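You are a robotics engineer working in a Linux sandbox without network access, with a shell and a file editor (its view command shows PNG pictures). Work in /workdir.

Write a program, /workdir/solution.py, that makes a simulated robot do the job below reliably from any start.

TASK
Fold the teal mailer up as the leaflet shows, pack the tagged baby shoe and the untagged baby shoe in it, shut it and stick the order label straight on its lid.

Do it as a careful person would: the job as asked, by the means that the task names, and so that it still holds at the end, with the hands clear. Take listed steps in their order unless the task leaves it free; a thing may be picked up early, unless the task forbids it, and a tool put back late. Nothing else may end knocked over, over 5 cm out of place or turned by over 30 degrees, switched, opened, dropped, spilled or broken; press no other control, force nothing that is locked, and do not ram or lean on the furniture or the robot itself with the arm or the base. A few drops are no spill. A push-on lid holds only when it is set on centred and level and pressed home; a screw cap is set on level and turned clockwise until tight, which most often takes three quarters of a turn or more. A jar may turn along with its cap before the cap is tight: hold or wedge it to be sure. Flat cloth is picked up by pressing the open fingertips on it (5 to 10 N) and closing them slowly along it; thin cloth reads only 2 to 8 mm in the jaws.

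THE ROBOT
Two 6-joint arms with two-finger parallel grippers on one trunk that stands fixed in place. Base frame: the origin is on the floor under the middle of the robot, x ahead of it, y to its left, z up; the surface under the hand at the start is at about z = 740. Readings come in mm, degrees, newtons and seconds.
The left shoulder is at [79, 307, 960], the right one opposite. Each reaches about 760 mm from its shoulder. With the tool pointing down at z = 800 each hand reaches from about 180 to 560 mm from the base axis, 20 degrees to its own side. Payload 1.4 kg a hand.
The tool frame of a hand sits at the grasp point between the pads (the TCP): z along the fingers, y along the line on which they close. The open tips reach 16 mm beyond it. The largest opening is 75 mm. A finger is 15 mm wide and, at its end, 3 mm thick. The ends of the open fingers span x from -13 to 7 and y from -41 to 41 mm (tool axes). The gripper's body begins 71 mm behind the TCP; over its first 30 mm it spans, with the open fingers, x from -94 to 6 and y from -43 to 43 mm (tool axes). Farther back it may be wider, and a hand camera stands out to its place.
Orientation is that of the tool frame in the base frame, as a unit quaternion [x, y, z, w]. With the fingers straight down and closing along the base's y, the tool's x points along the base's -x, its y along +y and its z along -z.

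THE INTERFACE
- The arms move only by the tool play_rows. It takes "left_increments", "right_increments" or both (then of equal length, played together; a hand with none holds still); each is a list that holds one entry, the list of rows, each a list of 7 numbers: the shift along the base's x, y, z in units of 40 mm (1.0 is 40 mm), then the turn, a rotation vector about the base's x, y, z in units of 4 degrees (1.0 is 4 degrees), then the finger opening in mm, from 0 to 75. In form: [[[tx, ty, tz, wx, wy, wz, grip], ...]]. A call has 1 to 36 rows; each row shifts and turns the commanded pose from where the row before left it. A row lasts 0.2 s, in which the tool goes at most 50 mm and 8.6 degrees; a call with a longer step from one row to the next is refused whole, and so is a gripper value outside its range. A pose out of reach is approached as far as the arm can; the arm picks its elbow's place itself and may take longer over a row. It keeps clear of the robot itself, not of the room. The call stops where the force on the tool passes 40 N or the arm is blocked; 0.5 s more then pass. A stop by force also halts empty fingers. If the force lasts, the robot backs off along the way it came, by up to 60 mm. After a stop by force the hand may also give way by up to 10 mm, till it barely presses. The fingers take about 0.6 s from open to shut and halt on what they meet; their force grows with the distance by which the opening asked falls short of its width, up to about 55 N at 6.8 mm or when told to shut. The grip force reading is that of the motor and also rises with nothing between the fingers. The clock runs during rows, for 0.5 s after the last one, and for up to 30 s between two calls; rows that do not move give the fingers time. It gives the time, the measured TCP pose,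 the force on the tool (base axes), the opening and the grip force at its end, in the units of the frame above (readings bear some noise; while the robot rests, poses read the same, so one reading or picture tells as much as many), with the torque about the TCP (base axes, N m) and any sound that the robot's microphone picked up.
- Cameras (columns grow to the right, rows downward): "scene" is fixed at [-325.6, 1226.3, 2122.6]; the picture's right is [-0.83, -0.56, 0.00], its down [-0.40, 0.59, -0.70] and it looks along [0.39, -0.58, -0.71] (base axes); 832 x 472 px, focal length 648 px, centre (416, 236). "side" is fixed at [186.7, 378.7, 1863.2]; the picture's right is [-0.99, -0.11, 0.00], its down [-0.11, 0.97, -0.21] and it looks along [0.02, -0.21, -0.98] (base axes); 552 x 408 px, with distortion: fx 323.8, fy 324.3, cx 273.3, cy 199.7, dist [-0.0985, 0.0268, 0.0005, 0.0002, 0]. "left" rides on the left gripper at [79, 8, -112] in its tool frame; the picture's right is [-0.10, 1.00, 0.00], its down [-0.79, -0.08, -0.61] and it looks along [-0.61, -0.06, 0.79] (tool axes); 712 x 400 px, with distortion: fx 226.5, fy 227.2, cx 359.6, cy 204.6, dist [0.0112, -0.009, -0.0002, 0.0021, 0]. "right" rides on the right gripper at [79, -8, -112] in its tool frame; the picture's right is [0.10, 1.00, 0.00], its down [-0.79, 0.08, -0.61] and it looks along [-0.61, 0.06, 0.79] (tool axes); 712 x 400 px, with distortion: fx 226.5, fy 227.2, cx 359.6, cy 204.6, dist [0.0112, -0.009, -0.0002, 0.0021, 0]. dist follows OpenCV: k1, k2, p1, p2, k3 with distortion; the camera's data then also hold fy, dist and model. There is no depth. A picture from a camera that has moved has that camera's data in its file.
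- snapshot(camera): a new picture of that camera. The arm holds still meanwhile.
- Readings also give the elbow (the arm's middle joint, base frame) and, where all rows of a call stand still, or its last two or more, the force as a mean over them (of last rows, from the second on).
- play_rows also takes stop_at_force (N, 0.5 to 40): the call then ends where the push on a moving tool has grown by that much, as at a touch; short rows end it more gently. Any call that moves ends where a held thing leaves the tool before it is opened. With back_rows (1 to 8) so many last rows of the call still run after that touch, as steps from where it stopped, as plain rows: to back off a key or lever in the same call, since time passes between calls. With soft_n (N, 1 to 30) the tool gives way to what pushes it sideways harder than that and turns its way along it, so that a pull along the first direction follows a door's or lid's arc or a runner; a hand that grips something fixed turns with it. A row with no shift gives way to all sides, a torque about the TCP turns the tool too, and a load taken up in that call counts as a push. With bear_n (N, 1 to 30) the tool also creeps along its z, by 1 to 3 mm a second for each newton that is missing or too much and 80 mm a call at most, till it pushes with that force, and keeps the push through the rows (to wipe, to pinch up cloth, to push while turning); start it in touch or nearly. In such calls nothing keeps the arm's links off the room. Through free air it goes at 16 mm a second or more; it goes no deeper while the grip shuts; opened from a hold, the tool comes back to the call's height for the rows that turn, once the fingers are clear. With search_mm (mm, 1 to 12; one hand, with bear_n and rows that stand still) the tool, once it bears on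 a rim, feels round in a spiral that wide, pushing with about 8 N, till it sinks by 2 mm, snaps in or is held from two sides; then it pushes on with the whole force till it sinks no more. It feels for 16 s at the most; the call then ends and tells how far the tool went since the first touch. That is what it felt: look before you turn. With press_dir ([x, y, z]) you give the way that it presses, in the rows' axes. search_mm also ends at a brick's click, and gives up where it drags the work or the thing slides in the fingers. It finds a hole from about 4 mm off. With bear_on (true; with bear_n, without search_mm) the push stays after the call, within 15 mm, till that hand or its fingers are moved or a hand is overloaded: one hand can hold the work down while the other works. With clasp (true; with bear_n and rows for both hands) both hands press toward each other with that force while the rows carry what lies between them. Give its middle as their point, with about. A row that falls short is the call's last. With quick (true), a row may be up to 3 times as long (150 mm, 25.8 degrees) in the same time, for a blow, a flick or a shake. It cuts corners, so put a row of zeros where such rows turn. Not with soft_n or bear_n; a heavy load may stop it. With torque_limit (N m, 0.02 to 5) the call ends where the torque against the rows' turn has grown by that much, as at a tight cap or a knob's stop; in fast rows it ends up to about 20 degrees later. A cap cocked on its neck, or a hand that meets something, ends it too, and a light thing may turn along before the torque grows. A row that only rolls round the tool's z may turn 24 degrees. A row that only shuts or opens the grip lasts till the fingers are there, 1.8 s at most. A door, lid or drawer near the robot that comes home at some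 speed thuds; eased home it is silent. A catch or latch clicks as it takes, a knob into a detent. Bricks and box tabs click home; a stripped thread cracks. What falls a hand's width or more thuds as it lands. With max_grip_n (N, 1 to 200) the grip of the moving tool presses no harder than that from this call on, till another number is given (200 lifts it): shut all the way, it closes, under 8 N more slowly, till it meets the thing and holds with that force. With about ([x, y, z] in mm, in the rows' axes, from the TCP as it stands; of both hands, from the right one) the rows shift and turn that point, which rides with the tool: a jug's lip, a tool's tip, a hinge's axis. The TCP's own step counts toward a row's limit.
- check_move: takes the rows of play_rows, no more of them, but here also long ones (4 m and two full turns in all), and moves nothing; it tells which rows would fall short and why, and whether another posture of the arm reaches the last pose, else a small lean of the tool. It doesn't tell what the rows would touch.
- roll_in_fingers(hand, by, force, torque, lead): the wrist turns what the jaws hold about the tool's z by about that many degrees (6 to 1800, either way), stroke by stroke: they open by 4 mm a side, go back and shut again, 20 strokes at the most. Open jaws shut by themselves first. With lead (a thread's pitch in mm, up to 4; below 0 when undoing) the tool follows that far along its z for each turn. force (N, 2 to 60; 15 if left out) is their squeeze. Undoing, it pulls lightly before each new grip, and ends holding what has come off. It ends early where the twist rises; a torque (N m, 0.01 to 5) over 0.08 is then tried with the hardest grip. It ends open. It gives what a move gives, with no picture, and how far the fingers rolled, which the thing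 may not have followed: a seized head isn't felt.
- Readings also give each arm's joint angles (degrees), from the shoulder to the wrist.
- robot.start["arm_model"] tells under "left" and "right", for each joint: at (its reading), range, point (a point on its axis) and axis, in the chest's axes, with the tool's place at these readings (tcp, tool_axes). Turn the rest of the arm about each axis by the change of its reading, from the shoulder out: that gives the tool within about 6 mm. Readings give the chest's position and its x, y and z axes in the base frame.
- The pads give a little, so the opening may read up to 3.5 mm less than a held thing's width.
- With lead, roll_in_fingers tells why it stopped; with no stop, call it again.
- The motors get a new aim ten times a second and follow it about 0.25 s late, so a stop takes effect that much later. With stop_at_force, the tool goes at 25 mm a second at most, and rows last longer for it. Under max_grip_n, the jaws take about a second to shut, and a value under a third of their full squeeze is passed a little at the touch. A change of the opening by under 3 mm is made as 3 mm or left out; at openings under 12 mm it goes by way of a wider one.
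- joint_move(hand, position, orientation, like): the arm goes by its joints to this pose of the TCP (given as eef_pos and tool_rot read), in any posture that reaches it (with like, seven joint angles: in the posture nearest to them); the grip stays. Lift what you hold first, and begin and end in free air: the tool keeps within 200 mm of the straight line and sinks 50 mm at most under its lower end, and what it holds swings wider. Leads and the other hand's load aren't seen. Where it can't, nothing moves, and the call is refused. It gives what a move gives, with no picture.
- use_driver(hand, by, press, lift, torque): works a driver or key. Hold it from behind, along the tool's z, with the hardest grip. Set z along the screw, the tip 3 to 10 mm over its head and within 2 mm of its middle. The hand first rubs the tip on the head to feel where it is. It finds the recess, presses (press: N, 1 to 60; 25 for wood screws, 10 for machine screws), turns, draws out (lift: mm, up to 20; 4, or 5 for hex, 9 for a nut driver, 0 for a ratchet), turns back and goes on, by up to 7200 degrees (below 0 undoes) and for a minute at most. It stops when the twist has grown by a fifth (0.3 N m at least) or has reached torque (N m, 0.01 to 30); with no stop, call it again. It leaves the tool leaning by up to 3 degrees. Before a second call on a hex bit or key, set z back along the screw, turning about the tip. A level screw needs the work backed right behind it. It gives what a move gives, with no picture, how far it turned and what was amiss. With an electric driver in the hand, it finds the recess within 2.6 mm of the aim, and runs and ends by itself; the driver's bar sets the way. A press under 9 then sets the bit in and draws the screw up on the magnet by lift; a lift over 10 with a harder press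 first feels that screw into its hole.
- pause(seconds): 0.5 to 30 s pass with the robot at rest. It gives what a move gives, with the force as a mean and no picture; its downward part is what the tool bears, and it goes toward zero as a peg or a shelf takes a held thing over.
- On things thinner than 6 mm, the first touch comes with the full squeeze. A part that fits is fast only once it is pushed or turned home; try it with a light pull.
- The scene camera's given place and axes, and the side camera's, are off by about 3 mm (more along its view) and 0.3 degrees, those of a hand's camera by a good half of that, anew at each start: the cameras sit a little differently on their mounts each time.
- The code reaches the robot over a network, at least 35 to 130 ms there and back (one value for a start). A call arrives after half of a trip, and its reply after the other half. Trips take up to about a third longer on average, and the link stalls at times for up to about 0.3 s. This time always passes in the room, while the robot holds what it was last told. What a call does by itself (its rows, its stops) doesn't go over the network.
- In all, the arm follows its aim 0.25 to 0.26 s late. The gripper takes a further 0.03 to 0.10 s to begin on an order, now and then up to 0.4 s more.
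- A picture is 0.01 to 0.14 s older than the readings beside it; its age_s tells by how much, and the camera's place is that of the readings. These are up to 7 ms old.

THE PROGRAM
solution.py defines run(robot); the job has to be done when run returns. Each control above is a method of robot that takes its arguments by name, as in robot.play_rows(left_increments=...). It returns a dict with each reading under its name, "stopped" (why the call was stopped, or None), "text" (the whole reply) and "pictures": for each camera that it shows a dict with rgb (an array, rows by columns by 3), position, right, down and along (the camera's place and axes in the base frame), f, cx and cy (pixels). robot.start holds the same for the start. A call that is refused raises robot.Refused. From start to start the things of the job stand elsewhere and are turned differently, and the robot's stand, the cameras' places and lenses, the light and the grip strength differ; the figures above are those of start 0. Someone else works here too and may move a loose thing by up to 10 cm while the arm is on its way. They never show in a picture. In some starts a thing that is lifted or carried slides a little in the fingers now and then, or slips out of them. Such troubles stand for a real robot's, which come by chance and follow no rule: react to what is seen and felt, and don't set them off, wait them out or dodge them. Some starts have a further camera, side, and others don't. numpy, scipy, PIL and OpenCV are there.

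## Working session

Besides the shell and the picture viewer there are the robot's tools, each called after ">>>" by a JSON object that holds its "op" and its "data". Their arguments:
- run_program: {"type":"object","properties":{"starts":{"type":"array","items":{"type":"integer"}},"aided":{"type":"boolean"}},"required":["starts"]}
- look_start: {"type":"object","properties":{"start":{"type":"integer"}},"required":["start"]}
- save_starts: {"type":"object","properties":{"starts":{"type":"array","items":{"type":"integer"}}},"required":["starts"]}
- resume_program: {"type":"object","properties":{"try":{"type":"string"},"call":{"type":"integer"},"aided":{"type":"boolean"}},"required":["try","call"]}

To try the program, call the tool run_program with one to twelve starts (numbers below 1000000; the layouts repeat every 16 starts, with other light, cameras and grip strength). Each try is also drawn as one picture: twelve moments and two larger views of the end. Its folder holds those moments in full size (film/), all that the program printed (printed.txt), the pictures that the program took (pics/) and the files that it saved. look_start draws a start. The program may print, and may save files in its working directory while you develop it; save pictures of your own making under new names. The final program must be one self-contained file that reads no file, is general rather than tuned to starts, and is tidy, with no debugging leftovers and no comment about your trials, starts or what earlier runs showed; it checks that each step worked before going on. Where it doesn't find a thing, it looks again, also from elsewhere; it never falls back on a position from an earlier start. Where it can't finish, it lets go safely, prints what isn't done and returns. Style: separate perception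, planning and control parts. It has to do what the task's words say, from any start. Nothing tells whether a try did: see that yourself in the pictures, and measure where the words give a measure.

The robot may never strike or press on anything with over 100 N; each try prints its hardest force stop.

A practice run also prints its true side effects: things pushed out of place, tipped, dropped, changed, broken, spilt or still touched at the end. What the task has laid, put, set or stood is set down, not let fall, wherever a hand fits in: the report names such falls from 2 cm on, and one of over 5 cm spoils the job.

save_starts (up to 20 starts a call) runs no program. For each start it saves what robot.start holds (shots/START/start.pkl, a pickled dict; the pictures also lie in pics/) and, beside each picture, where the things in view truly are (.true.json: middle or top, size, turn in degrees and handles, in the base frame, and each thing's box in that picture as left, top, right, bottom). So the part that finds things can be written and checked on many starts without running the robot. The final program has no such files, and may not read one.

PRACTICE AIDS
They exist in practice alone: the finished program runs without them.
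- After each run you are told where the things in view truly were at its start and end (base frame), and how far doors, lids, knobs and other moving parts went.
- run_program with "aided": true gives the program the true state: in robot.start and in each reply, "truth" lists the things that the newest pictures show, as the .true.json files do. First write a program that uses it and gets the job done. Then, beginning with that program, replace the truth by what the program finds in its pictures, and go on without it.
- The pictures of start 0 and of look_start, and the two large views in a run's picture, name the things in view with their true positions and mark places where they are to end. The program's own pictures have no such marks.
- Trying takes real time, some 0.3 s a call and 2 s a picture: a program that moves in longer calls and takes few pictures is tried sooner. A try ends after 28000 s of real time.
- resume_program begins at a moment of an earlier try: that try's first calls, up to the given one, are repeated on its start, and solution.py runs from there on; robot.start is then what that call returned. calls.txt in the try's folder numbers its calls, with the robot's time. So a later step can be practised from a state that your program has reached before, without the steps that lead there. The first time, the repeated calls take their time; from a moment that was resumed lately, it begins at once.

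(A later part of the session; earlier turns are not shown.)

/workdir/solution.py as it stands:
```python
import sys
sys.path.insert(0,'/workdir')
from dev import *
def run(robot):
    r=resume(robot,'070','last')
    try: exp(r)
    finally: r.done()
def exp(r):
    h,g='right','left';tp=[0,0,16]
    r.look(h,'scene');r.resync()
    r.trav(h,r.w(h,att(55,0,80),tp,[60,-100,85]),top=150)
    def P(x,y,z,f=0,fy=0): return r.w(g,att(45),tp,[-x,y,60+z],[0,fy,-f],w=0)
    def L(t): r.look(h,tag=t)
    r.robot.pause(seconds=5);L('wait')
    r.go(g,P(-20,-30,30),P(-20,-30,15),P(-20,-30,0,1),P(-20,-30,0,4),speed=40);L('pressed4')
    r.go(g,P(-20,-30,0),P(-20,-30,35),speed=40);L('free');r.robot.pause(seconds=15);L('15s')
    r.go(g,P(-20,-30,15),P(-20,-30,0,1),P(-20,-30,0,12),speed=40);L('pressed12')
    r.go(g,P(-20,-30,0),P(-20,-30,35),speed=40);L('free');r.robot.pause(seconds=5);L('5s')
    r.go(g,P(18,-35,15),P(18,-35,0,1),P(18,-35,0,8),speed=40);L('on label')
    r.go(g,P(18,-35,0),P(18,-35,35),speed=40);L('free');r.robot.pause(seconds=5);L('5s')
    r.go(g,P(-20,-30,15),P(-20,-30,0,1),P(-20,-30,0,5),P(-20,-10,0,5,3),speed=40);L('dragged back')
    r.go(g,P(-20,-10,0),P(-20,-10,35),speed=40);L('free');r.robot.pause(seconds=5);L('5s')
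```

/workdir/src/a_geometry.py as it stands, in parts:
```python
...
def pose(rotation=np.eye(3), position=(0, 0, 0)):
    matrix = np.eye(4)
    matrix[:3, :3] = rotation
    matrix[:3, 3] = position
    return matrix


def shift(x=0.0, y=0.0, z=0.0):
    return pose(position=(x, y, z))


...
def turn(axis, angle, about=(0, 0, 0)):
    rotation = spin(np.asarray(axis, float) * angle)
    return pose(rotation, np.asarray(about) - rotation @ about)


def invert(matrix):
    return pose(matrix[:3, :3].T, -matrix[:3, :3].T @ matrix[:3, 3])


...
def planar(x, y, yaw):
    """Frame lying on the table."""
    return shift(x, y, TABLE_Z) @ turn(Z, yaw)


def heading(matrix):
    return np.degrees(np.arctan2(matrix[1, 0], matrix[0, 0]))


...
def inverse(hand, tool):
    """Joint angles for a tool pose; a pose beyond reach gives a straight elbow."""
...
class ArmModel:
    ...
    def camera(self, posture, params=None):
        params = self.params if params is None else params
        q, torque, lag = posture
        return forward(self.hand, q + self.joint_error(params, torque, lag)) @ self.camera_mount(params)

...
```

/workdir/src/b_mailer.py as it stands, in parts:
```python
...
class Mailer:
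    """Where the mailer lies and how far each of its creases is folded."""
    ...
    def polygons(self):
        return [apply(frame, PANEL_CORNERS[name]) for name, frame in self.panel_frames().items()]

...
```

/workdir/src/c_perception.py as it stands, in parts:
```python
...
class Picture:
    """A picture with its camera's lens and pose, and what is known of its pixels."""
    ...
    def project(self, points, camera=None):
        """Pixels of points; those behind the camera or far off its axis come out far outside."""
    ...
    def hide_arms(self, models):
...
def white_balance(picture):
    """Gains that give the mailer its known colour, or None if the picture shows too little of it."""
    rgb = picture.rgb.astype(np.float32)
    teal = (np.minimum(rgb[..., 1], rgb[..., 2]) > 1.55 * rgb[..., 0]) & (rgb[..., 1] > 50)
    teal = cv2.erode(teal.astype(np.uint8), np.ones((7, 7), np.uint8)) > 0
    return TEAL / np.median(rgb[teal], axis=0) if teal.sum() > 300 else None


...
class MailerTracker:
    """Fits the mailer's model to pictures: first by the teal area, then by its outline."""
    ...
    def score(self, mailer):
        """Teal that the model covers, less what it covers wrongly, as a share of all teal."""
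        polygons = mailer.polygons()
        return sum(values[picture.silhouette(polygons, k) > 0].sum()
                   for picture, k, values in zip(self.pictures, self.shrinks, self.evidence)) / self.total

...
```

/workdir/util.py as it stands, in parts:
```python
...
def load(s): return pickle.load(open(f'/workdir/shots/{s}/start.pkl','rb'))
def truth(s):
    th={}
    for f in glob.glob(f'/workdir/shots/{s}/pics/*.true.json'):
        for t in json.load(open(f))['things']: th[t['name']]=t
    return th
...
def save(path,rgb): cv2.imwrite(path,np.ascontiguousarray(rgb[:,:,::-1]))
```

```bash
cd /workdir && cat runs/044*/solution.py; echo ------; cat runs/038*/solution.py; echo -----; cat util.py; cat tmp/lay.py; cat dry.py; cat lg.sh; ls runs | tail -30
```

```text
import sys
sys.path.insert(0,'/workdir')
from dev import *
def run(robot):
    r=resume(robot,'041','far')
    try: exp(r)
    finally: r.done()
def wing(r,h,sy,x=195):
    run=sy*Y;hinge=np.array([x,sy*77.4,0]);L=50.1;k=.002
    R=att(20,0,90);s=np.sign(R[:,1]@-run);tp=np.array([5,3*s,16])
    u=lambda a:run*cosd(a)+Z*sind(a);t=lambda a:Z*cosd(a)-run*sind(a)
    hold=lambda b: r.go('left',r.w('left',att(45),[0,0,16],[-155,-10,1.7],[0,b*sy,-14]),speed=60)
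    hold(3)
    R1=r.lift(h,R,tp,hinge[:2],run[:2],L,k,36,mid=26,var=[(-4,4.5,.6)]*3,down=4.5);r.look(h)
    r.go(h,r.w(h,R,tp,hinge+L*u(36)+15*run+5*Z),r.w(h,R,tp,hinge+60*run+8*Z),r.w(h,R,tp,hinge+58*run+3*Z),speed=80);r.look(h)
    c=tp+[0,2*s,-7]
    r.go(h,*[r.w(h,R,c,hinge+L*u(a),mf(a,k)/L*t(a)-F*u(a)) for a,F in((12,0),(12,4),(25,4),(40,3),(55,2),(70,1),(85,0))],speed=40);r.say(r.now(h,tp));r.look(h)
    r.go(h,*[r.w(h,R,tp,hinge+q*u(a),(mf(a,k)/q+e)*t(a)) for q,a,e in((38,100,0),(35,125,0))],speed=50);r.say(r.now(h,tp));r.look(h)
    hold(0)
    r.go(h,*[r.w(h,R,tp,hinge+q*u(a),(mf(a,k)/q+e)*t(a)) for q,a,e in((36,150,0),(36,170,1),(36,175,6))],speed=40);r.say(r.now(h,tp));r.look(h)
    r.go(h,*[r.w(h,R,tp,hinge+q*u(a)) for q,a in((36,165),(40,130),(65,100))],speed=100);r.look(h,'scene')
def exp(r):
    h,g='right','left'
    wing(r,h,-1);r.ck('near')
    P=spin(Y*-25);tp=[3,3,16];y=-10;L=53;k=.003
    r.go(g,r.w(g,att(45),[0,0,16],[-155,-10,1.7],[-3,0,-14]),speed=60)
    r.go(h,r.w(h,att(20,0,90),tp,[200,-90,90]),r.w(h,att(0),tp,[300,y,90]),speed=200)
    R=r.lift(h,att(0),tp,[241.8,y],[1,0],53,.003,36,mid=26,var=[(-4,6,.6)]*3);r.look(h);tp=[0,3,16]
    r.go(h,r.w(h,R,tp,[305,y,40]),r.w(h,att(56)@P,tp,[312,y,25]),r.w(h,att(56)@P,tp,[302,y,6]),speed=120);r.look(h)
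    A=lambda a: att(np.interp(a,[70,150],[56,35]))@P
    r.go(h,*[r.w(h,A(a),tp,pol(40,a,241.8,y),mf(a,k)/40*tang(a)) for a in(8,25,45,65,85,105,125)],speed=60);r.say(r.now(h,tp));r.look(h)
    r.go(h,*[r.w(h,A(a),tp,pol(40,a,241.8,y),mf(a,k)/40*tang(a)) for a in(140,155)],speed=60);r.say(r.now(h,tp));r.look(h,'scene')
    r.go(h,*[r.w(h,A(a),tp,pol(q,a,241.8,y)) for q,a in((40,130),(42,90),(60,50))],speed=100);r.look(h,'scene');r.ck('tuck')
------
import sys
sys.path.insert(0,'/workdir')
from dev import *
def run(robot):
    r=resume(robot,'034','held')
    try: exp(r)
    finally: r.done()
def crank(r,h,y,angles,rad=44):
    tp=[0,3,16]
    return [r.w(h,att(np.interp(a,[70,150],[58,35])),tp,pol(rad,a,y=y),(mf(a,.003)/rad+np.interp(a,[140,160],[0,5]))*tang(a)) for a in angles]
def exp(r):
    h,g='left','right';tp=[3,3,16];y=-30
    for i in range(2):
        R=r.lift(h,att(0),tp,[62,y],[1,0],58.1,.003,36,mid=36,var=[(-4,6,.6)]*3)
        r.go(h,r.w(h,R,tp,[135,y,30]),speed=80);r.look(h)
        if r.ang.get('F',99)>8: break
    tp=[0,3,16]
    r.go(h,r.w(h,att(58),tp,[135,y,20]),r.w(h,att(58),tp,[122,y,7]),speed=120)
    r.go(h,*crank(r,h,y,[8,20,35,50,70,90]),speed=50);r.say(r.now(h,tp));r.look(h)
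    r.go(h,*crank(r,h,y,[110,130,145,156]),speed=50);r.say(r.now(h,tp));r.look(h)
    r.go(h,*[r.w(h,att(35),tp,pol(44,a,y=y)) for a in(130,100,70)],r.w(h,att(25),tp,[95,y,100]),speed=80);r.look(h);r.ck('F')
    if r.ang.get('F',99)<70: return
    r.resync();h,g=g,h;r.off(h,60);tp=[3,3,16];y=-10
    r.move({h:[r.w(h,att(0),tp,[304,y,60])],g:[r.w(g,att(22),[0,0,16],[20,y,100])]},speed=200)
    r.press(g,att(22),[20,y],20);r.ck('held2')
    R=r.lift(h,att(0),tp,[241.8,y],[1,0],53,.003,32,mid=32,var=[(-4,6,.6)]*3);r.go(h,r.w(h,R,tp,[310,y,30]),speed=80);r.look(h);tp=[0,3,16]
    if r.ang.get('T',99)<6: return
    r.go(h,r.w(h,att(58),tp,[310,y,20]),r.w(h,att(58),tp,[298,y,6]),speed=120)
    for path in ([(222,1.5),(218,8),(215,20)],[(185,40),(150,55)],[(100,62),(60,62),(44,65)]):
        r.go(h,*[r.w(h,att(58),tp,pol(q,a,y=y),mf(a,.003)/q*tang(a)) for q,a in path],speed=70);r.say(r.now(h,tp));r.look(h,'scene')
    r.ck('B65')
    r.go(h,*crank(r,h,y,[80,95,110]),speed=50);r.say(r.now(h,tp));r.look(h)
    r.go(h,*crank(r,h,y,[130,145,156]),speed=50);r.say(r.now(h,tp));r.look(h,'scene')
    r.go(h,*[r.w(h,att(58),tp,pol(44,a,y=y)) for a in(130,100,70)],r.w(h,att(58),tp,[200,y,40]),speed=80);r.look(h,'scene');r.ck('B')
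-----
import numpy as np, cv2, json, pickle, glob
from scipy.spatial.transform import Rotation as Rot
def load(s): return pickle.load(open(f'/workdir/shots/{s}/start.pkl','rb'))
def truth(s):
    th={}
    for f in glob.glob(f'/workdir/shots/{s}/pics/*.true.json'):
        for t in json.load(open(f))['things']: th[t['name']]=t
    return th
def K(p): return np.array([[p['f'],0,p['cx']],[0,p.get('fy',p['f']),p['cy']],[0,0,1.]])
def D(p): return np.array(p.get('dist',[0,0,0,0,0]),float)
def Rc(p): return np.array([p['right'],p['down'],p['along']],float).T
def ray(p,uv):
    n=cv2.undistortPoints(np.array(uv,float).reshape(-1,1,2),K(p),D(p)).reshape(-1,2)
    d=np.c_[n,np.ones(len(n))]@Rc(p).T
    return d/np.linalg.norm(d,axis=1,keepdims=True)
def proj(p,X):
    Xc=(np.asarray(X,float).reshape(-1,3)-np.array(p['position']))@Rc(p)
    x=Xc[:,0]/Xc[:,2];y=Xc[:,1]/Xc[:,2];k1,k2,p1,p2,k3=D(p);r2=x*x+y*y
    s=1+k1*r2+k2*r2*r2+k3*r2**3
    xd=x*s+2*p1*x*y+p2*(r2+2*x*x);yd=y*s+p1*(r2+2*y*y)+2*p2*x*y
    return np.c_[p['f']*xd+p['cx'],p.get('fy',p['f'])*yd+p['cy']]
def tri(ps,uvs):
    A=np.zeros((3,3));b=np.zeros(3)
    for p,uv in zip(ps,uvs):
        d=ray(p,uv)[0];M=np.eye(3)-np.outer(d,d);A+=M;b+=M@np.array(p['position'])
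    return np.linalg.solve(A,b)
def onz(p,uv,z):
    d=ray(p,uv);o=np.array(p['position']);return o+d*((z-o[2])/d[:,2])[:,None]
def ortho(p,z,x0=0,x1=900,y0=-650,y1=750,res=2.):
    X,Y=np.meshgrid(np.arange(x1,x0,-res),np.arange(y1,y0,-res),indexing='ij')
    uv=proj(p,np.c_[X.ravel(),Y.ravel(),np.full(X.size,z)]).astype(np.float32)
    return cv2.remap(p['rgb'],uv[:,0].reshape(X.shape),uv[:,1].reshape(X.shape),cv2.INTER_LINEAR)
def loadpic(path):
    p=json.load(open(path[:-4]+'.json'));p['rgb']=cv2.imread(path)[:,:,::-1].copy();return p
def save(path,rgb): cv2.imwrite(path,np.ascontiguousarray(rgb[:,:,::-1]))
import sys;sys.path.insert(0,'/workdir')
from util import *
from lib import BLANK_OUTLINE,planar,apply
P=pickle.load(open('/workdir/tmp/poses.pkl','rb'))
ims=[]
for s in range(16):
    st=load(s);T=truth(s);res=3.2
    a=ortho(st['pictures']['side'],740,0,950,-620,720,res).astype(float)
    im=(255*(a/255)**.8).astype(np.uint8).copy()
    def px(p): p=np.atleast_2d(p);return np.c_[(720-p[:,1])/res,(950-p[:,0])/res].round().astype(np.int32)
    c,y=P[s];B=planar(c[0],c[1],y)
    cv2.polylines(im,[px(apply(B,np.c_[BLANK_OUTLINE,BLANK_OUTLINE[:,0]*0]))],True,(255,255,0),1)
    for n,t in T.items():
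        if 'shoe' in n or 'label' in n:
            w,h=t['size'][:2];F=planar(*t['centre'][:2],t['yaw'])
            cv2.polylines(im,[px(apply(F,[[-w/2,-h/2,0],[w/2,-h/2,0],[w/2,h/2,0],[-w/2,h/2,0]]))],True,(255,0,0),1)
            if 'label' in n: cv2.polylines(im,[px(apply(F,[[-60,-18,0],[60,-18,0],[60,100,0],[-60,100,0]]))],True,(0,255,0),1)
    for x in (200,400,600): cv2.line(im,tuple(px([x,20])[0]),tuple(px([x,-20])[0]),(255,0,255),1)
    cv2.putText(im,str(s),(4,16),0,.6,(0,255,0),2);ims.append(im)
save('/workdir/tmp/o.png',np.vstack([np.hstack(ims[i:i+4]) for i in range(0,16,4)]))
"""kinematic dry run of solution.py: python3 dry.py [start]"""
import sys,os,runpy
sys.path.insert(0,'/workdir')
import dev
from dev import *
from util import load,truth
class Fake:
    Refused=RuntimeError
    def __init__(s,n):
        s.start=load(n);s.start['truth']=list(truth(n).values());s.r={k:v for k,v in s.start.items() if k.startswith(('left_','right_'))};s.t=0
        s.cmd={h:pose(Rotation.from_quat(s.start[h+'_tool_rot']).as_matrix(),s.start[h+'_eef_pos']) for h in HANDS};s.worst={}
    def reply(s): return dict(s.r,stopped=None,text='',clock=s.t,truth=s.start['truth'],pictures=s.start['pictures'])
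    def snapshot(s,camera): return s.reply()
    def pause(s,seconds): return s.reply()
    def play_rows(s,**k):
        for h in HANDS:
            for row in k.get(h+'_increments',[[]])[0]:
                assert np.linalg.norm(row[:3])*40<=50*(3 if k.get('quick') else 1) and np.linalg.norm(row[3:6])*4<=8.6*(3 if k.get('quick') else 1),('row too long',row)
                s.t+=.2
        for h in HANDS:
            a=s.rig[h];q=a.aim;T=forward(h,q);s.r[h+'_eef_pos']=T[:3,3];s.r[h+'_tool_rot']=Rotation.from_matrix(T[:3,:3]).as_quat();s.r[h+'_width']=a.opening
        return s.reply()
F=Fake(int(sys.argv[1]) if len(sys.argv)>1 else 3)
play=Rig.play;W={}
def checked(s,tracks,**o):
    F.rig=s
    import traceback
    line=[f.lineno for f in traceback.extract_stack() if f.filename.endswith('solution.py')][-1]
    for i in range(len(next(iter(tracks.values())))):
        S={};v={}
        for h in HANDS:
            q,w,tq=tracks[h][i] if h in tracks else (s[h].aim,s[h].opening,s[h].torque)
            qt=q+s[h].model.joint_error(s[h].model.params,gravity_torque(h,q),0.);S[h]=arm_spheres(h,qt,w)
            if h in tracks: v['mg'+h[0]]=(joint_margin(q+tq/Arm.STIFFNESS),6);v['tab'+h[0]]=((S[h][46:,2]-S[h][46:,3]).min()-740,6);v['xmin'+h[0]]=((S[h][:-7,0]-S[h][:-7,3]).min(),130)
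        v['hh']=(clearance(*S.values()),15)
        for k,(x,lim) in v.items():
            if x<lim: W[line,k]=min(W.get((line,k),1e9),x)
    return play(s,tracks,**o)
Rig.play=checked
Dev.done=lambda s:None;Dev.ck=lambda s,n:None;Dev.say=lambda s,*a:s.lines.append('')
_look=Dev.look
def look(s,*a,**k):
    _look(s,*a,**k);s.ang={}
Dev.look=look;Dev.resync=lambda s:None
os.chdir('/workdir/tmp')
try: runpy.run_path('/workdir/solution.py')['run'](F)
finally: print('dry: time',round(F.t),{f'L{l} {k}':round(v) for (l,k),v in W.items()})
#!/bin/bash
# log of the newest run; optional regex of angle keys to keep
f=$(ls -d /workdir/runs/* | tail -1)/log.txt
python3 - "$f" "$1" <<'P'
import sys,re,ast
for l in open(sys.argv[1]):
    l=l.rstrip()
    if l.startswith('LOOK') and '{' in l:
        a,b=l.split('{',1);d=ast.literal_eval('{'+b)
        l=a.replace('.0','')+' '.join(f'{k}={v}' for k,v in sorted(d.items()) if not sys.argv[2] or re.fullmatch(sys.argv[2],k))
    print(l)
P
date +%T
042_start3
043_start3
044_start3
045_start3
046_start3
047_start3
048_start3
049_start3
050_start3
051_start3
052_start3
053_start3
054_start3
055_start3
056_start3
057_start3
058_start3
059_start3
060_start3
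061_start3
062_start3
063_start3
064_start3
065_start3
066_start3
067_start3
068_start3
069_start3
070_start3
071_start3
```

```bash
cd /workdir && python3 tmp/lay.py && python3 - <<'E'
import pickle,numpy as np
from util import *
P=pickle.load(open('tmp/poses.pkl','rb'))
for s in range(16):
    T=truth(s);st=load(s)
    print(s,np.round(P[s][0]),round(P[s][1]),[ (n[:3],np.round(t['centre'][:2]).astype(int).tolist(),round(t['yaw'])) for n,t in T.items() if 'shoe' in n or 'label' in n],np.round(st['pictures']['scene']['position']).astype(int).tolist(),np.round(st['left_eef_pos']).astype(int).tolist(),np.round(st['right_eef_pos']).astype(int).tolist())
E
```

```text
0 [402. 170. 741.] -19 [('tag', [294, 445], -178), ('unt', [370, 556], -126), ('ord', [259, -203], -98)] [-326, 1226, 2123] [276, 402, 955] [270, 39, 956]
1 [389. 138. 741.] 139 [('tag', [480, 416], -169), ('unt', [513, 502], -10), ('ord', [544, -260], -63)] [307, 906, 1349] [306, 255, 956] [271, -25, 956]
2 [313.   7. 741.] -89 [('tag', [459, 234], 157), ('unt', [320, 363], -68), ('ord', [468, -314], -97)] [690, -427, 1601] [318, 235, 955] [270, -51, 955]
3 [431. -43. 741.] -87 [('tag', [430, 258], 87), ('unt', [610, 205], -59), ('ord', [542, -427], -55)] [385, 603, 1534] [313, 111, 956] [351, -181, 956]
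4 [338. -57. 741.] 8 [('tag', [474, 389], 174), ('unt', [341, 383], -139), ('ord', [294, -413], -64)] [126, -699, 1576] [300, 146, 988] [321, -86, 956]
5 [458. 158. 741.] -136 [('tag', [605, 390], 159), ('unt', [406, 426], 43), ('ord', [556, -224], -81)] [-10, 997, 1656] [308, 290, 1032] [270, -31, 956]
6 [483.  20. 741.] 179 [('tag', [423, 213], -116), ('unt', [612, 318], -127), ('ord', [549, -369], -115)] [104, -871, 1778] [253, 477, 980] [300, -139, 988]
7 [508. 173. 741.] -170 [('tag', [437, 336], 142), ('unt', [400, 472], 12), ('ord', [469, -362], -78)] [312, 902, 1435] [198, 520, 987] [274, -13, 957]
8 [482.  32. 741.] -59 [('tag', [656, 234], -101), ('unt', [458, 330], -96), ('ord', [488, -315], -90), ('lab', [529, -314], -90)] [392, -666, 1521] [242, 484, 1016] [319, -100, 979]
9 [259. 150. 741.] -111 [('tag', [368, 392], -10), ('unt', [471, 497], 13), ('ord', [281, -271], -53)] [113, 861, 1433] [294, 309, 1011] [272, 0, 956]
10 [299. 138. 741.] -88 [('tag', [383, 406], 150), ('unt', [241, 445], -88), ('ord', [451, -165], -117)] [-266, 1083, 2150] [330, 422, 956] [269, 50, 956]
11 [422.  -5. 741.] -56 [('tag', [578, 219], 176), ('unt', [450, 302], -72), ('ord', [397, -433], -67)] [524, 824, 1463] [261, 472, 996] [317, -102, 956]
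12 [453. 329. 741.] -120 [('tag', [649, 421], 93), ('unt', [517, 589], -30), ('ord', [503, -207], -91)] [30, 883, 1367] [270, 395, 955] [270, 39, 955]
13 [395. 202. 741.] -177 [('tag', [618, 363], -1), ('unt', [416, 485], -101), ('ord', [423, -174], -67)] [-63, 1107, 1563] [291, 306, 978] [271, 18, 980]
14 [268.  49. 741.] -106 [('tag', [299, 287], -162), ('unt', [494, 340], -79), ('ord', [445, -402], -97)] [3, -1008, 1622] [322, 226, 1018] [264, -64, 991]
15 [379. -45. 741.] -99 [('tag', [395, 259], 162), ('unt', [421, 422], 55), ('ord', [431, -416], -56)] [724, -519, 1680] [375, 224, 956] [314, -118, 956]
```

View /workdir/tmp/o.png

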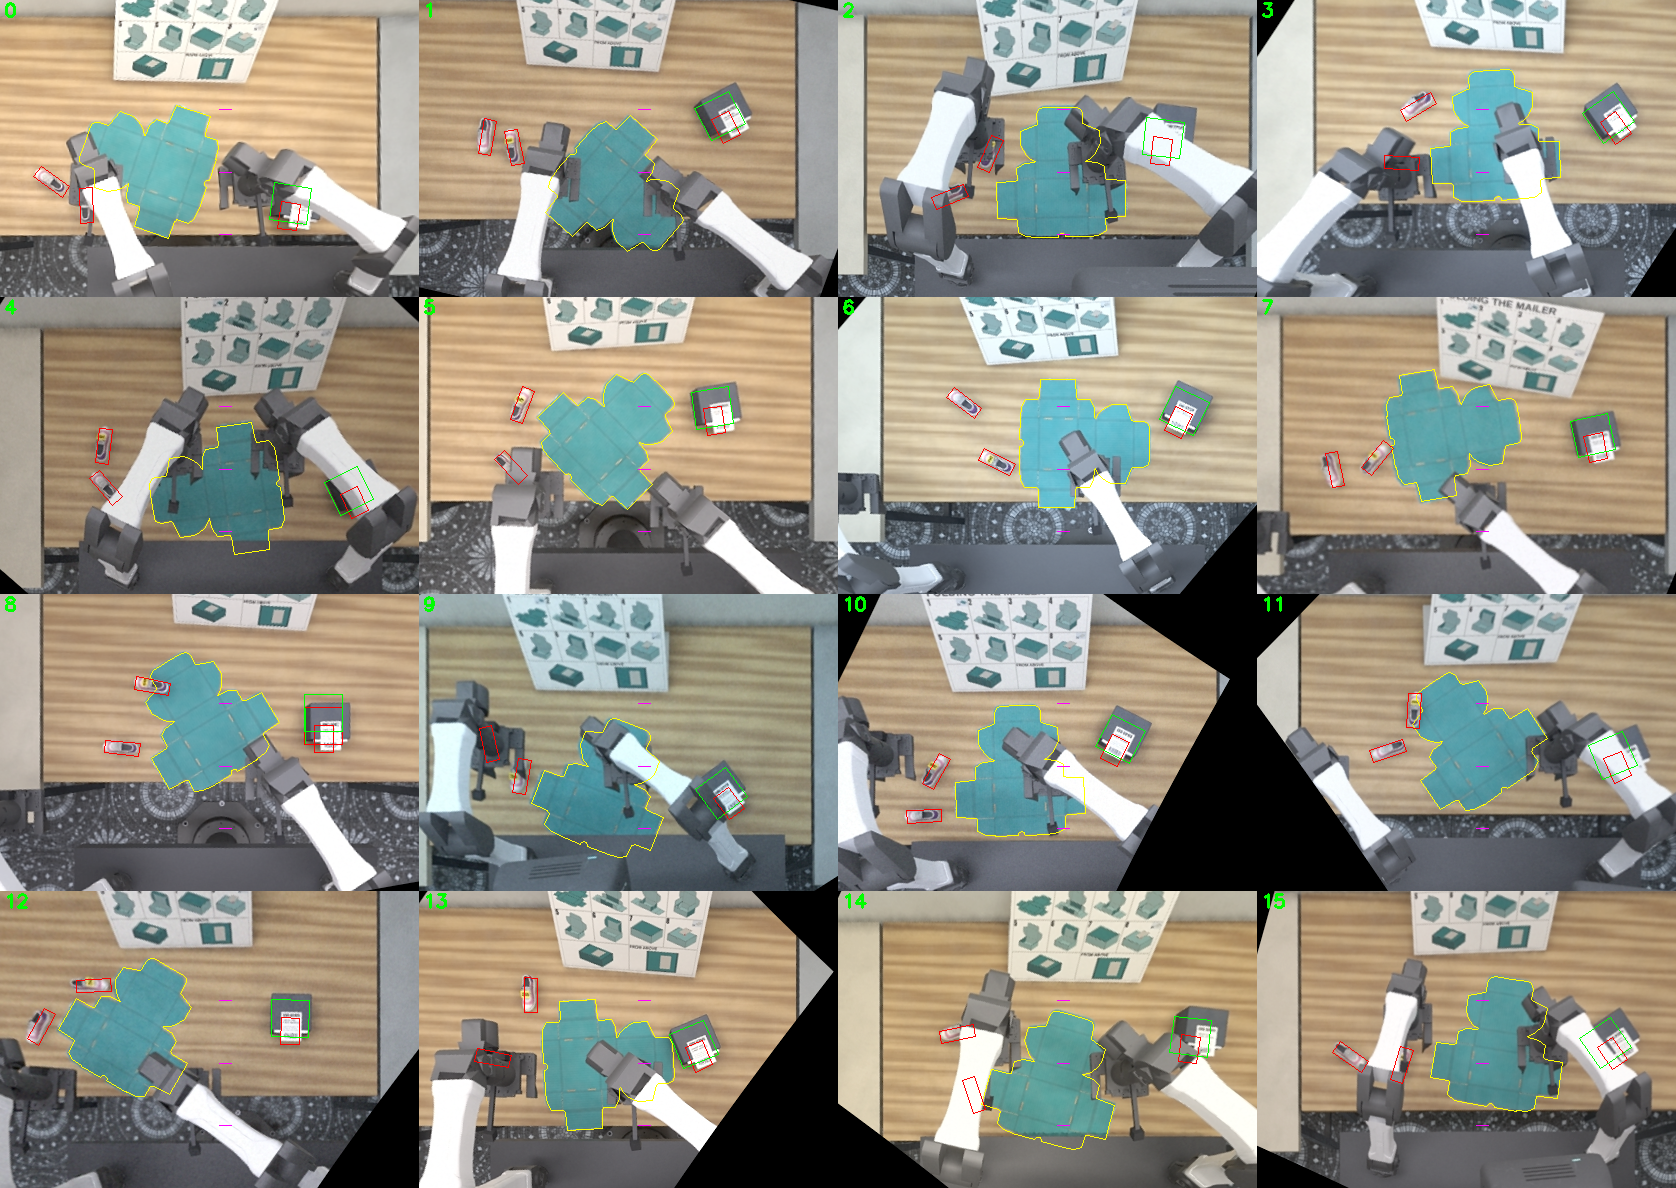

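```bash
cd /workdir && cat > tmp/oldpics.py <<'E'
"""old exploration pictures as new Pictures"""
import sys,glob,pickle;sys.path.insert(0,'/workdir')
import numpy as np, dev, lib2 as N
from util import load,truth
class Ident:
    def true_joints(s,q): return q
B3=pickle.load(open('/workdir/tmp/cal3.pkl','rb'))[1]
T3=truth(3)['teal mailer']
GAIN={}
def convert(e):
    tag,c,p,tr,hands=e
    d=dict(rgb=p.rgb,f=p.focal[0],fy=p.focal[1],cx=p.centre[0],cy=p.centre[1],dist=p.distortion,right=p.pose[:3,0],down=p.pose[:3,1],along=p.pose[:3,2],position=p.pose[:3,3])
    q=N.Picture(c,d,{h:((N.inverse(h,t),0,0),w) for h,(t,w) in hands.items()})
    if c not in GAIN:
        g=N.white_balance(N.Picture(c,load(3)['pictures'][c],{}));GAIN[c]=g
    q.gain=GAIN[c].astype(np.float32);q.hide_arms({h:Ident() for h in N.HANDS})
    T={t['name']:t for t in tr or []}
    m=T.get('teal mailer')
    if not m: return q,None,T
    folds={dev.LONG[dev.SHORT[n[12:]]]:t['now'] for n,t in T.items() if 'now' in t}
    c=np.array(m['centre'])-T3['centre']
    return q,N.Mailer(N.planar(*(B3[:3,3]+c)[:2],N.heading(B3)+m['yaw']-T3['yaw']),folds),T
def run(n): return pickle.load(open(glob.glob(f'/workdir/runs/{n:03d}*')[0]+'/pics.pkl','rb'))
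def overlay(p,m,col=(255,255,0)):
    import cv2
    im=np.clip(p.rgb*p.gain,0,255).astype(np.uint8).copy();im[p.hidden]=im[p.hidden]*.7+np.array([60,0,0])
    for poly in m.polygons():
        if ((poly-p.pose[:3,3])@p.pose[:3,2]).min()>10: cv2.polylines(im,[(p.project(poly)*8).astype(np.int32)],True,col,1,cv2.LINE_AA,3)
    return im[::-1,::-1] if p.camera!='scene' else im
E
python3 - <<'E'
import sys;sys.path.insert(0,'tmp')
from oldpics import *
print([a for a in vars(run(50)[0][2])])
for n in (38,44,45,49,50,51,63,64,66,67,70):
    R=run(n);print(n,len(R),''.join(e[1][0] for e in R))
E
```

```text
['rgb', 'height', 'width', 'focal', 'centre', 'distortion', 'pose', 'hand', 'posture', 'opening']
38 5 llllr
44 14 rrrrrrsrrrrsrs
45 10 rrrrsrrsrs
49 9 rsrsrsrrs
50 12 rsrrsrsrrsrs
51 24 sllslsllslssrrrrsrsrrrrs
63 32 rrrrrsrlllllslrslllsrrrrsllllsrs
64 32 rrrrrsrlllllslrslllsrrrrsllllsrs
66 43 sllsrrrrllllsllllsllllsrslslslslslslslslsls
67 55 sllsrrrrllllsrrrslslsllsllslsllsllsrslslslslslslslslsls
70 36 srsrsrsrsrrsrssrrrlsrlrlrlllllrlsrls
```

```bash
cd /workdir && cat > tmp/t1.py <<'E'
import sys,time;sys.path.insert(0,'/workdir/tmp')
from oldpics import *
from util import save
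import cv2
rng=np.random.default_rng(0)
ims=[]
for n,idx,keys in ((38,(0,1,4),['front']),(44,(0,5,10,12),['left wing']),(45,(0,3,6,8),['tuck']),(49,(7,),['back','lid']),(50,(0,5,10),['right front ear','right back ear']),(51,(5,10),['left front ear','left back ear']),(64,(1,6,8,13,15),['right outer','right inner','left outer','left inner']),(67,(1,7,12,23,31),['right outer','right top','right inner','lid']),(70,(9,11,21,35),['lid','tuck'])):
    R=run(n)
    for i in idx:
        p,m,T=convert(R[i])
        if m is None: print(n,i,'no truth');continue
        g=N.Mailer(m.frame@N.shift(*rng.normal(0,5,2))@N.turn(N.Z,rng.normal(0,3)),{k:v+(rng.normal(0,2.5) if abs(v)>3 else 0) for k,v in m.folds.items()}|{k:m.folds[k]+rng.choice([-20,20]) for k in keys})
        t=time.time();tr=N.MailerTracker([p]);f,sup=tr.fit(g,{k:((-80,110) if k=='lid' else (-12,172)) for k in keys});t=time.time()-t
        D=N.invert(m.frame)@f.frame
        print(n,i,p.camera[0],f'{t:.1f}s sup {sup} score {tr.score(f):.2f}/{tr.score(m):.2f} d',D[:2,3],round(N.heading(D),1),' '.join(f'{dev.INV[k]} {f.folds[k]:.0f}/{m.folds[k]:.0f}' for k in keys))
        ims.append(cv2.resize(overlay(p,f),(356,200),interpolation=cv2.INTER_AREA))
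while len(ims)%5: ims.append(ims[0]*0)
save('/workdir/tmp/o.png',np.vstack([np.hstack(ims[i:i+5]) for i in range(0,len(ims),5)]))
E
python3 tmp/t1.py
```

```text
38 0 l 0.1s sup 36 score 0.98/0.98 d [ 0.9 -3.9] -0.4 F -11/9
38 1 l 0.1s sup 126 score 0.98/0.98 d [ 0.5 -0.5] 0.8 F 111/91
38 4 r 0.2s sup 45 score 0.99/0.99 d [1.3 1.5] 0.2 F 97/77
44 0 r 0.1s sup 33 score 0.99/0.96 d [-0.3  3.2] -1.8 Lw 101/94
44 5 r 0.1s sup 96 score 0.98/0.96 d [ 1.4 -0.1] -0.2 Lw 96/94
44 10 r 0.1s sup 85 score 0.98/0.94 d [ 5.1 -1.3] -0.1 Lw 126/94
44 12 r 0.1s sup 47 score 0.90/0.86 d [1.8 3.8] -1.1 Lw 102/94
45 0 r 0.1s sup 64 score 0.96/0.93 d [2.7 8.7] -0.4 T 24/8
45 3 r 0.1s sup 124 score 0.97/0.96 d [1.9 0.9] -0.4 T 112/91
45 6 r 0.1s sup 84 score 0.96/0.95 d [ 3.2 -4.9] -0.3 T 86/91
45 8 r 0.1s sup 197 score 0.97/0.96 d [3.1 0.3] -0.4 T 71/91
49 7 r 0.2s sup 76 score 0.93/0.93 d [-1.6 -0.4] 0.6 B 43/63 lid -46/-65
50 0 r 0.2s sup 10 score 0.86/0.84 d [8.6 8.2] -13.1 Rfe 31/-11 Rbe -25/-5
50 5 r 0.2s sup 55 score 0.90/0.90 d [-1.7 -0. ] -0.3 Rfe 58/78 Rbe 12/-4
50 10 r 0.2s sup 95 score 0.91/0.91 d [-1.5  1.6] 0.1 Rfe 98/78 Rbe 80/77
51 5 s 0.2s sup 39 score 0.65/0.48 d [ -3.9 -55.1] -22.4 Lfe 98/78 Lbe -25/-4
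51 10 s 0.2s sup 37 score 0.60/0.48 d [-6.8 14.8] 6.0 Lfe 100/78 Lbe 57/77
64 1 r 0.3s sup 49 score 0.93/0.91 d [ 2.5 -5.5] 1.0 Ro -4/0 Ri 22/15 Lo -12/1 Li 20/0
64 6 r 0.3s sup 26 score 0.70/0.74 d [12.9  3.4] -1.1 Ro 57/38 Ri -5/15 Lo 15/1 Li -20/0
64 8 l 0.3s sup 10 score 0.92/0.94 d [-10.3   4. ] 2.6 Ro 140/38 Ri -20/0 Lo 22/0 Li -14/6
64 13 l 0.3s sup 46 score 0.68/0.73 d [-21.8  -2.8] -0.4 Ro 55/38 Ri 27/15 Lo 51/38 Li 4/6
64 15 s 0.3s sup 28 score 0.34/-0.11 d [ 15.5 -38.4] -16.5 Ro 85/34 Ri -6/15 Lo 18/35 Li 26/6
67 1 l 0.3s sup 37 score 0.84/0.76 d [-6.9 -2.2] -1.0 Ro 83/34 Rt -11/10 Ri -20/0 lid -13/0
67 7 r 0.3s sup 76 score 0.95/0.83 d [-7.8 -2.7] -0.3 Ro 124/90 Rt 77/88 Ri 110/92 lid 82/0
67 12 s 0.3s sup 32 score 0.51/-0.11 d [ -8.2 -10.9] -35.0 Ro 70/90 Rt 68/88 Ri 72/92 lid -19/0
67 23 s 0.3s sup 73 score 0.20/0.09 d [ -6.3 -44.5] 1.3 Ro 137/90 Rt 68/88 Ri 112/92 lid -76/-62
67 31 s 0.4s sup 45 score 0.36/-0.17 d [-6.3 -0.4] -9.6 Ro 151/90 Rt 109/88 Ri 113/92 lid 60/-62
70 9 r 0.3s sup 149 score 0.97/0.96 d [-3.1 -0.2] -1.2 lid 88/89 T 111/91
70 11 s 0.2s sup 105 score -0.31/-0.28 d [-4.7  4.4] -0.1 lid 109/91 T 71/91
70 21 l 0.2s sup 128 score 0.66/0.64 d [-0.3  5.3] -0.8 lid 87/91 T 85/91
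70 35 s 0.2s sup 154 score 0.28/0.30 d [-5.   3.7] -0.8 lid 101/78 T 79/99
```

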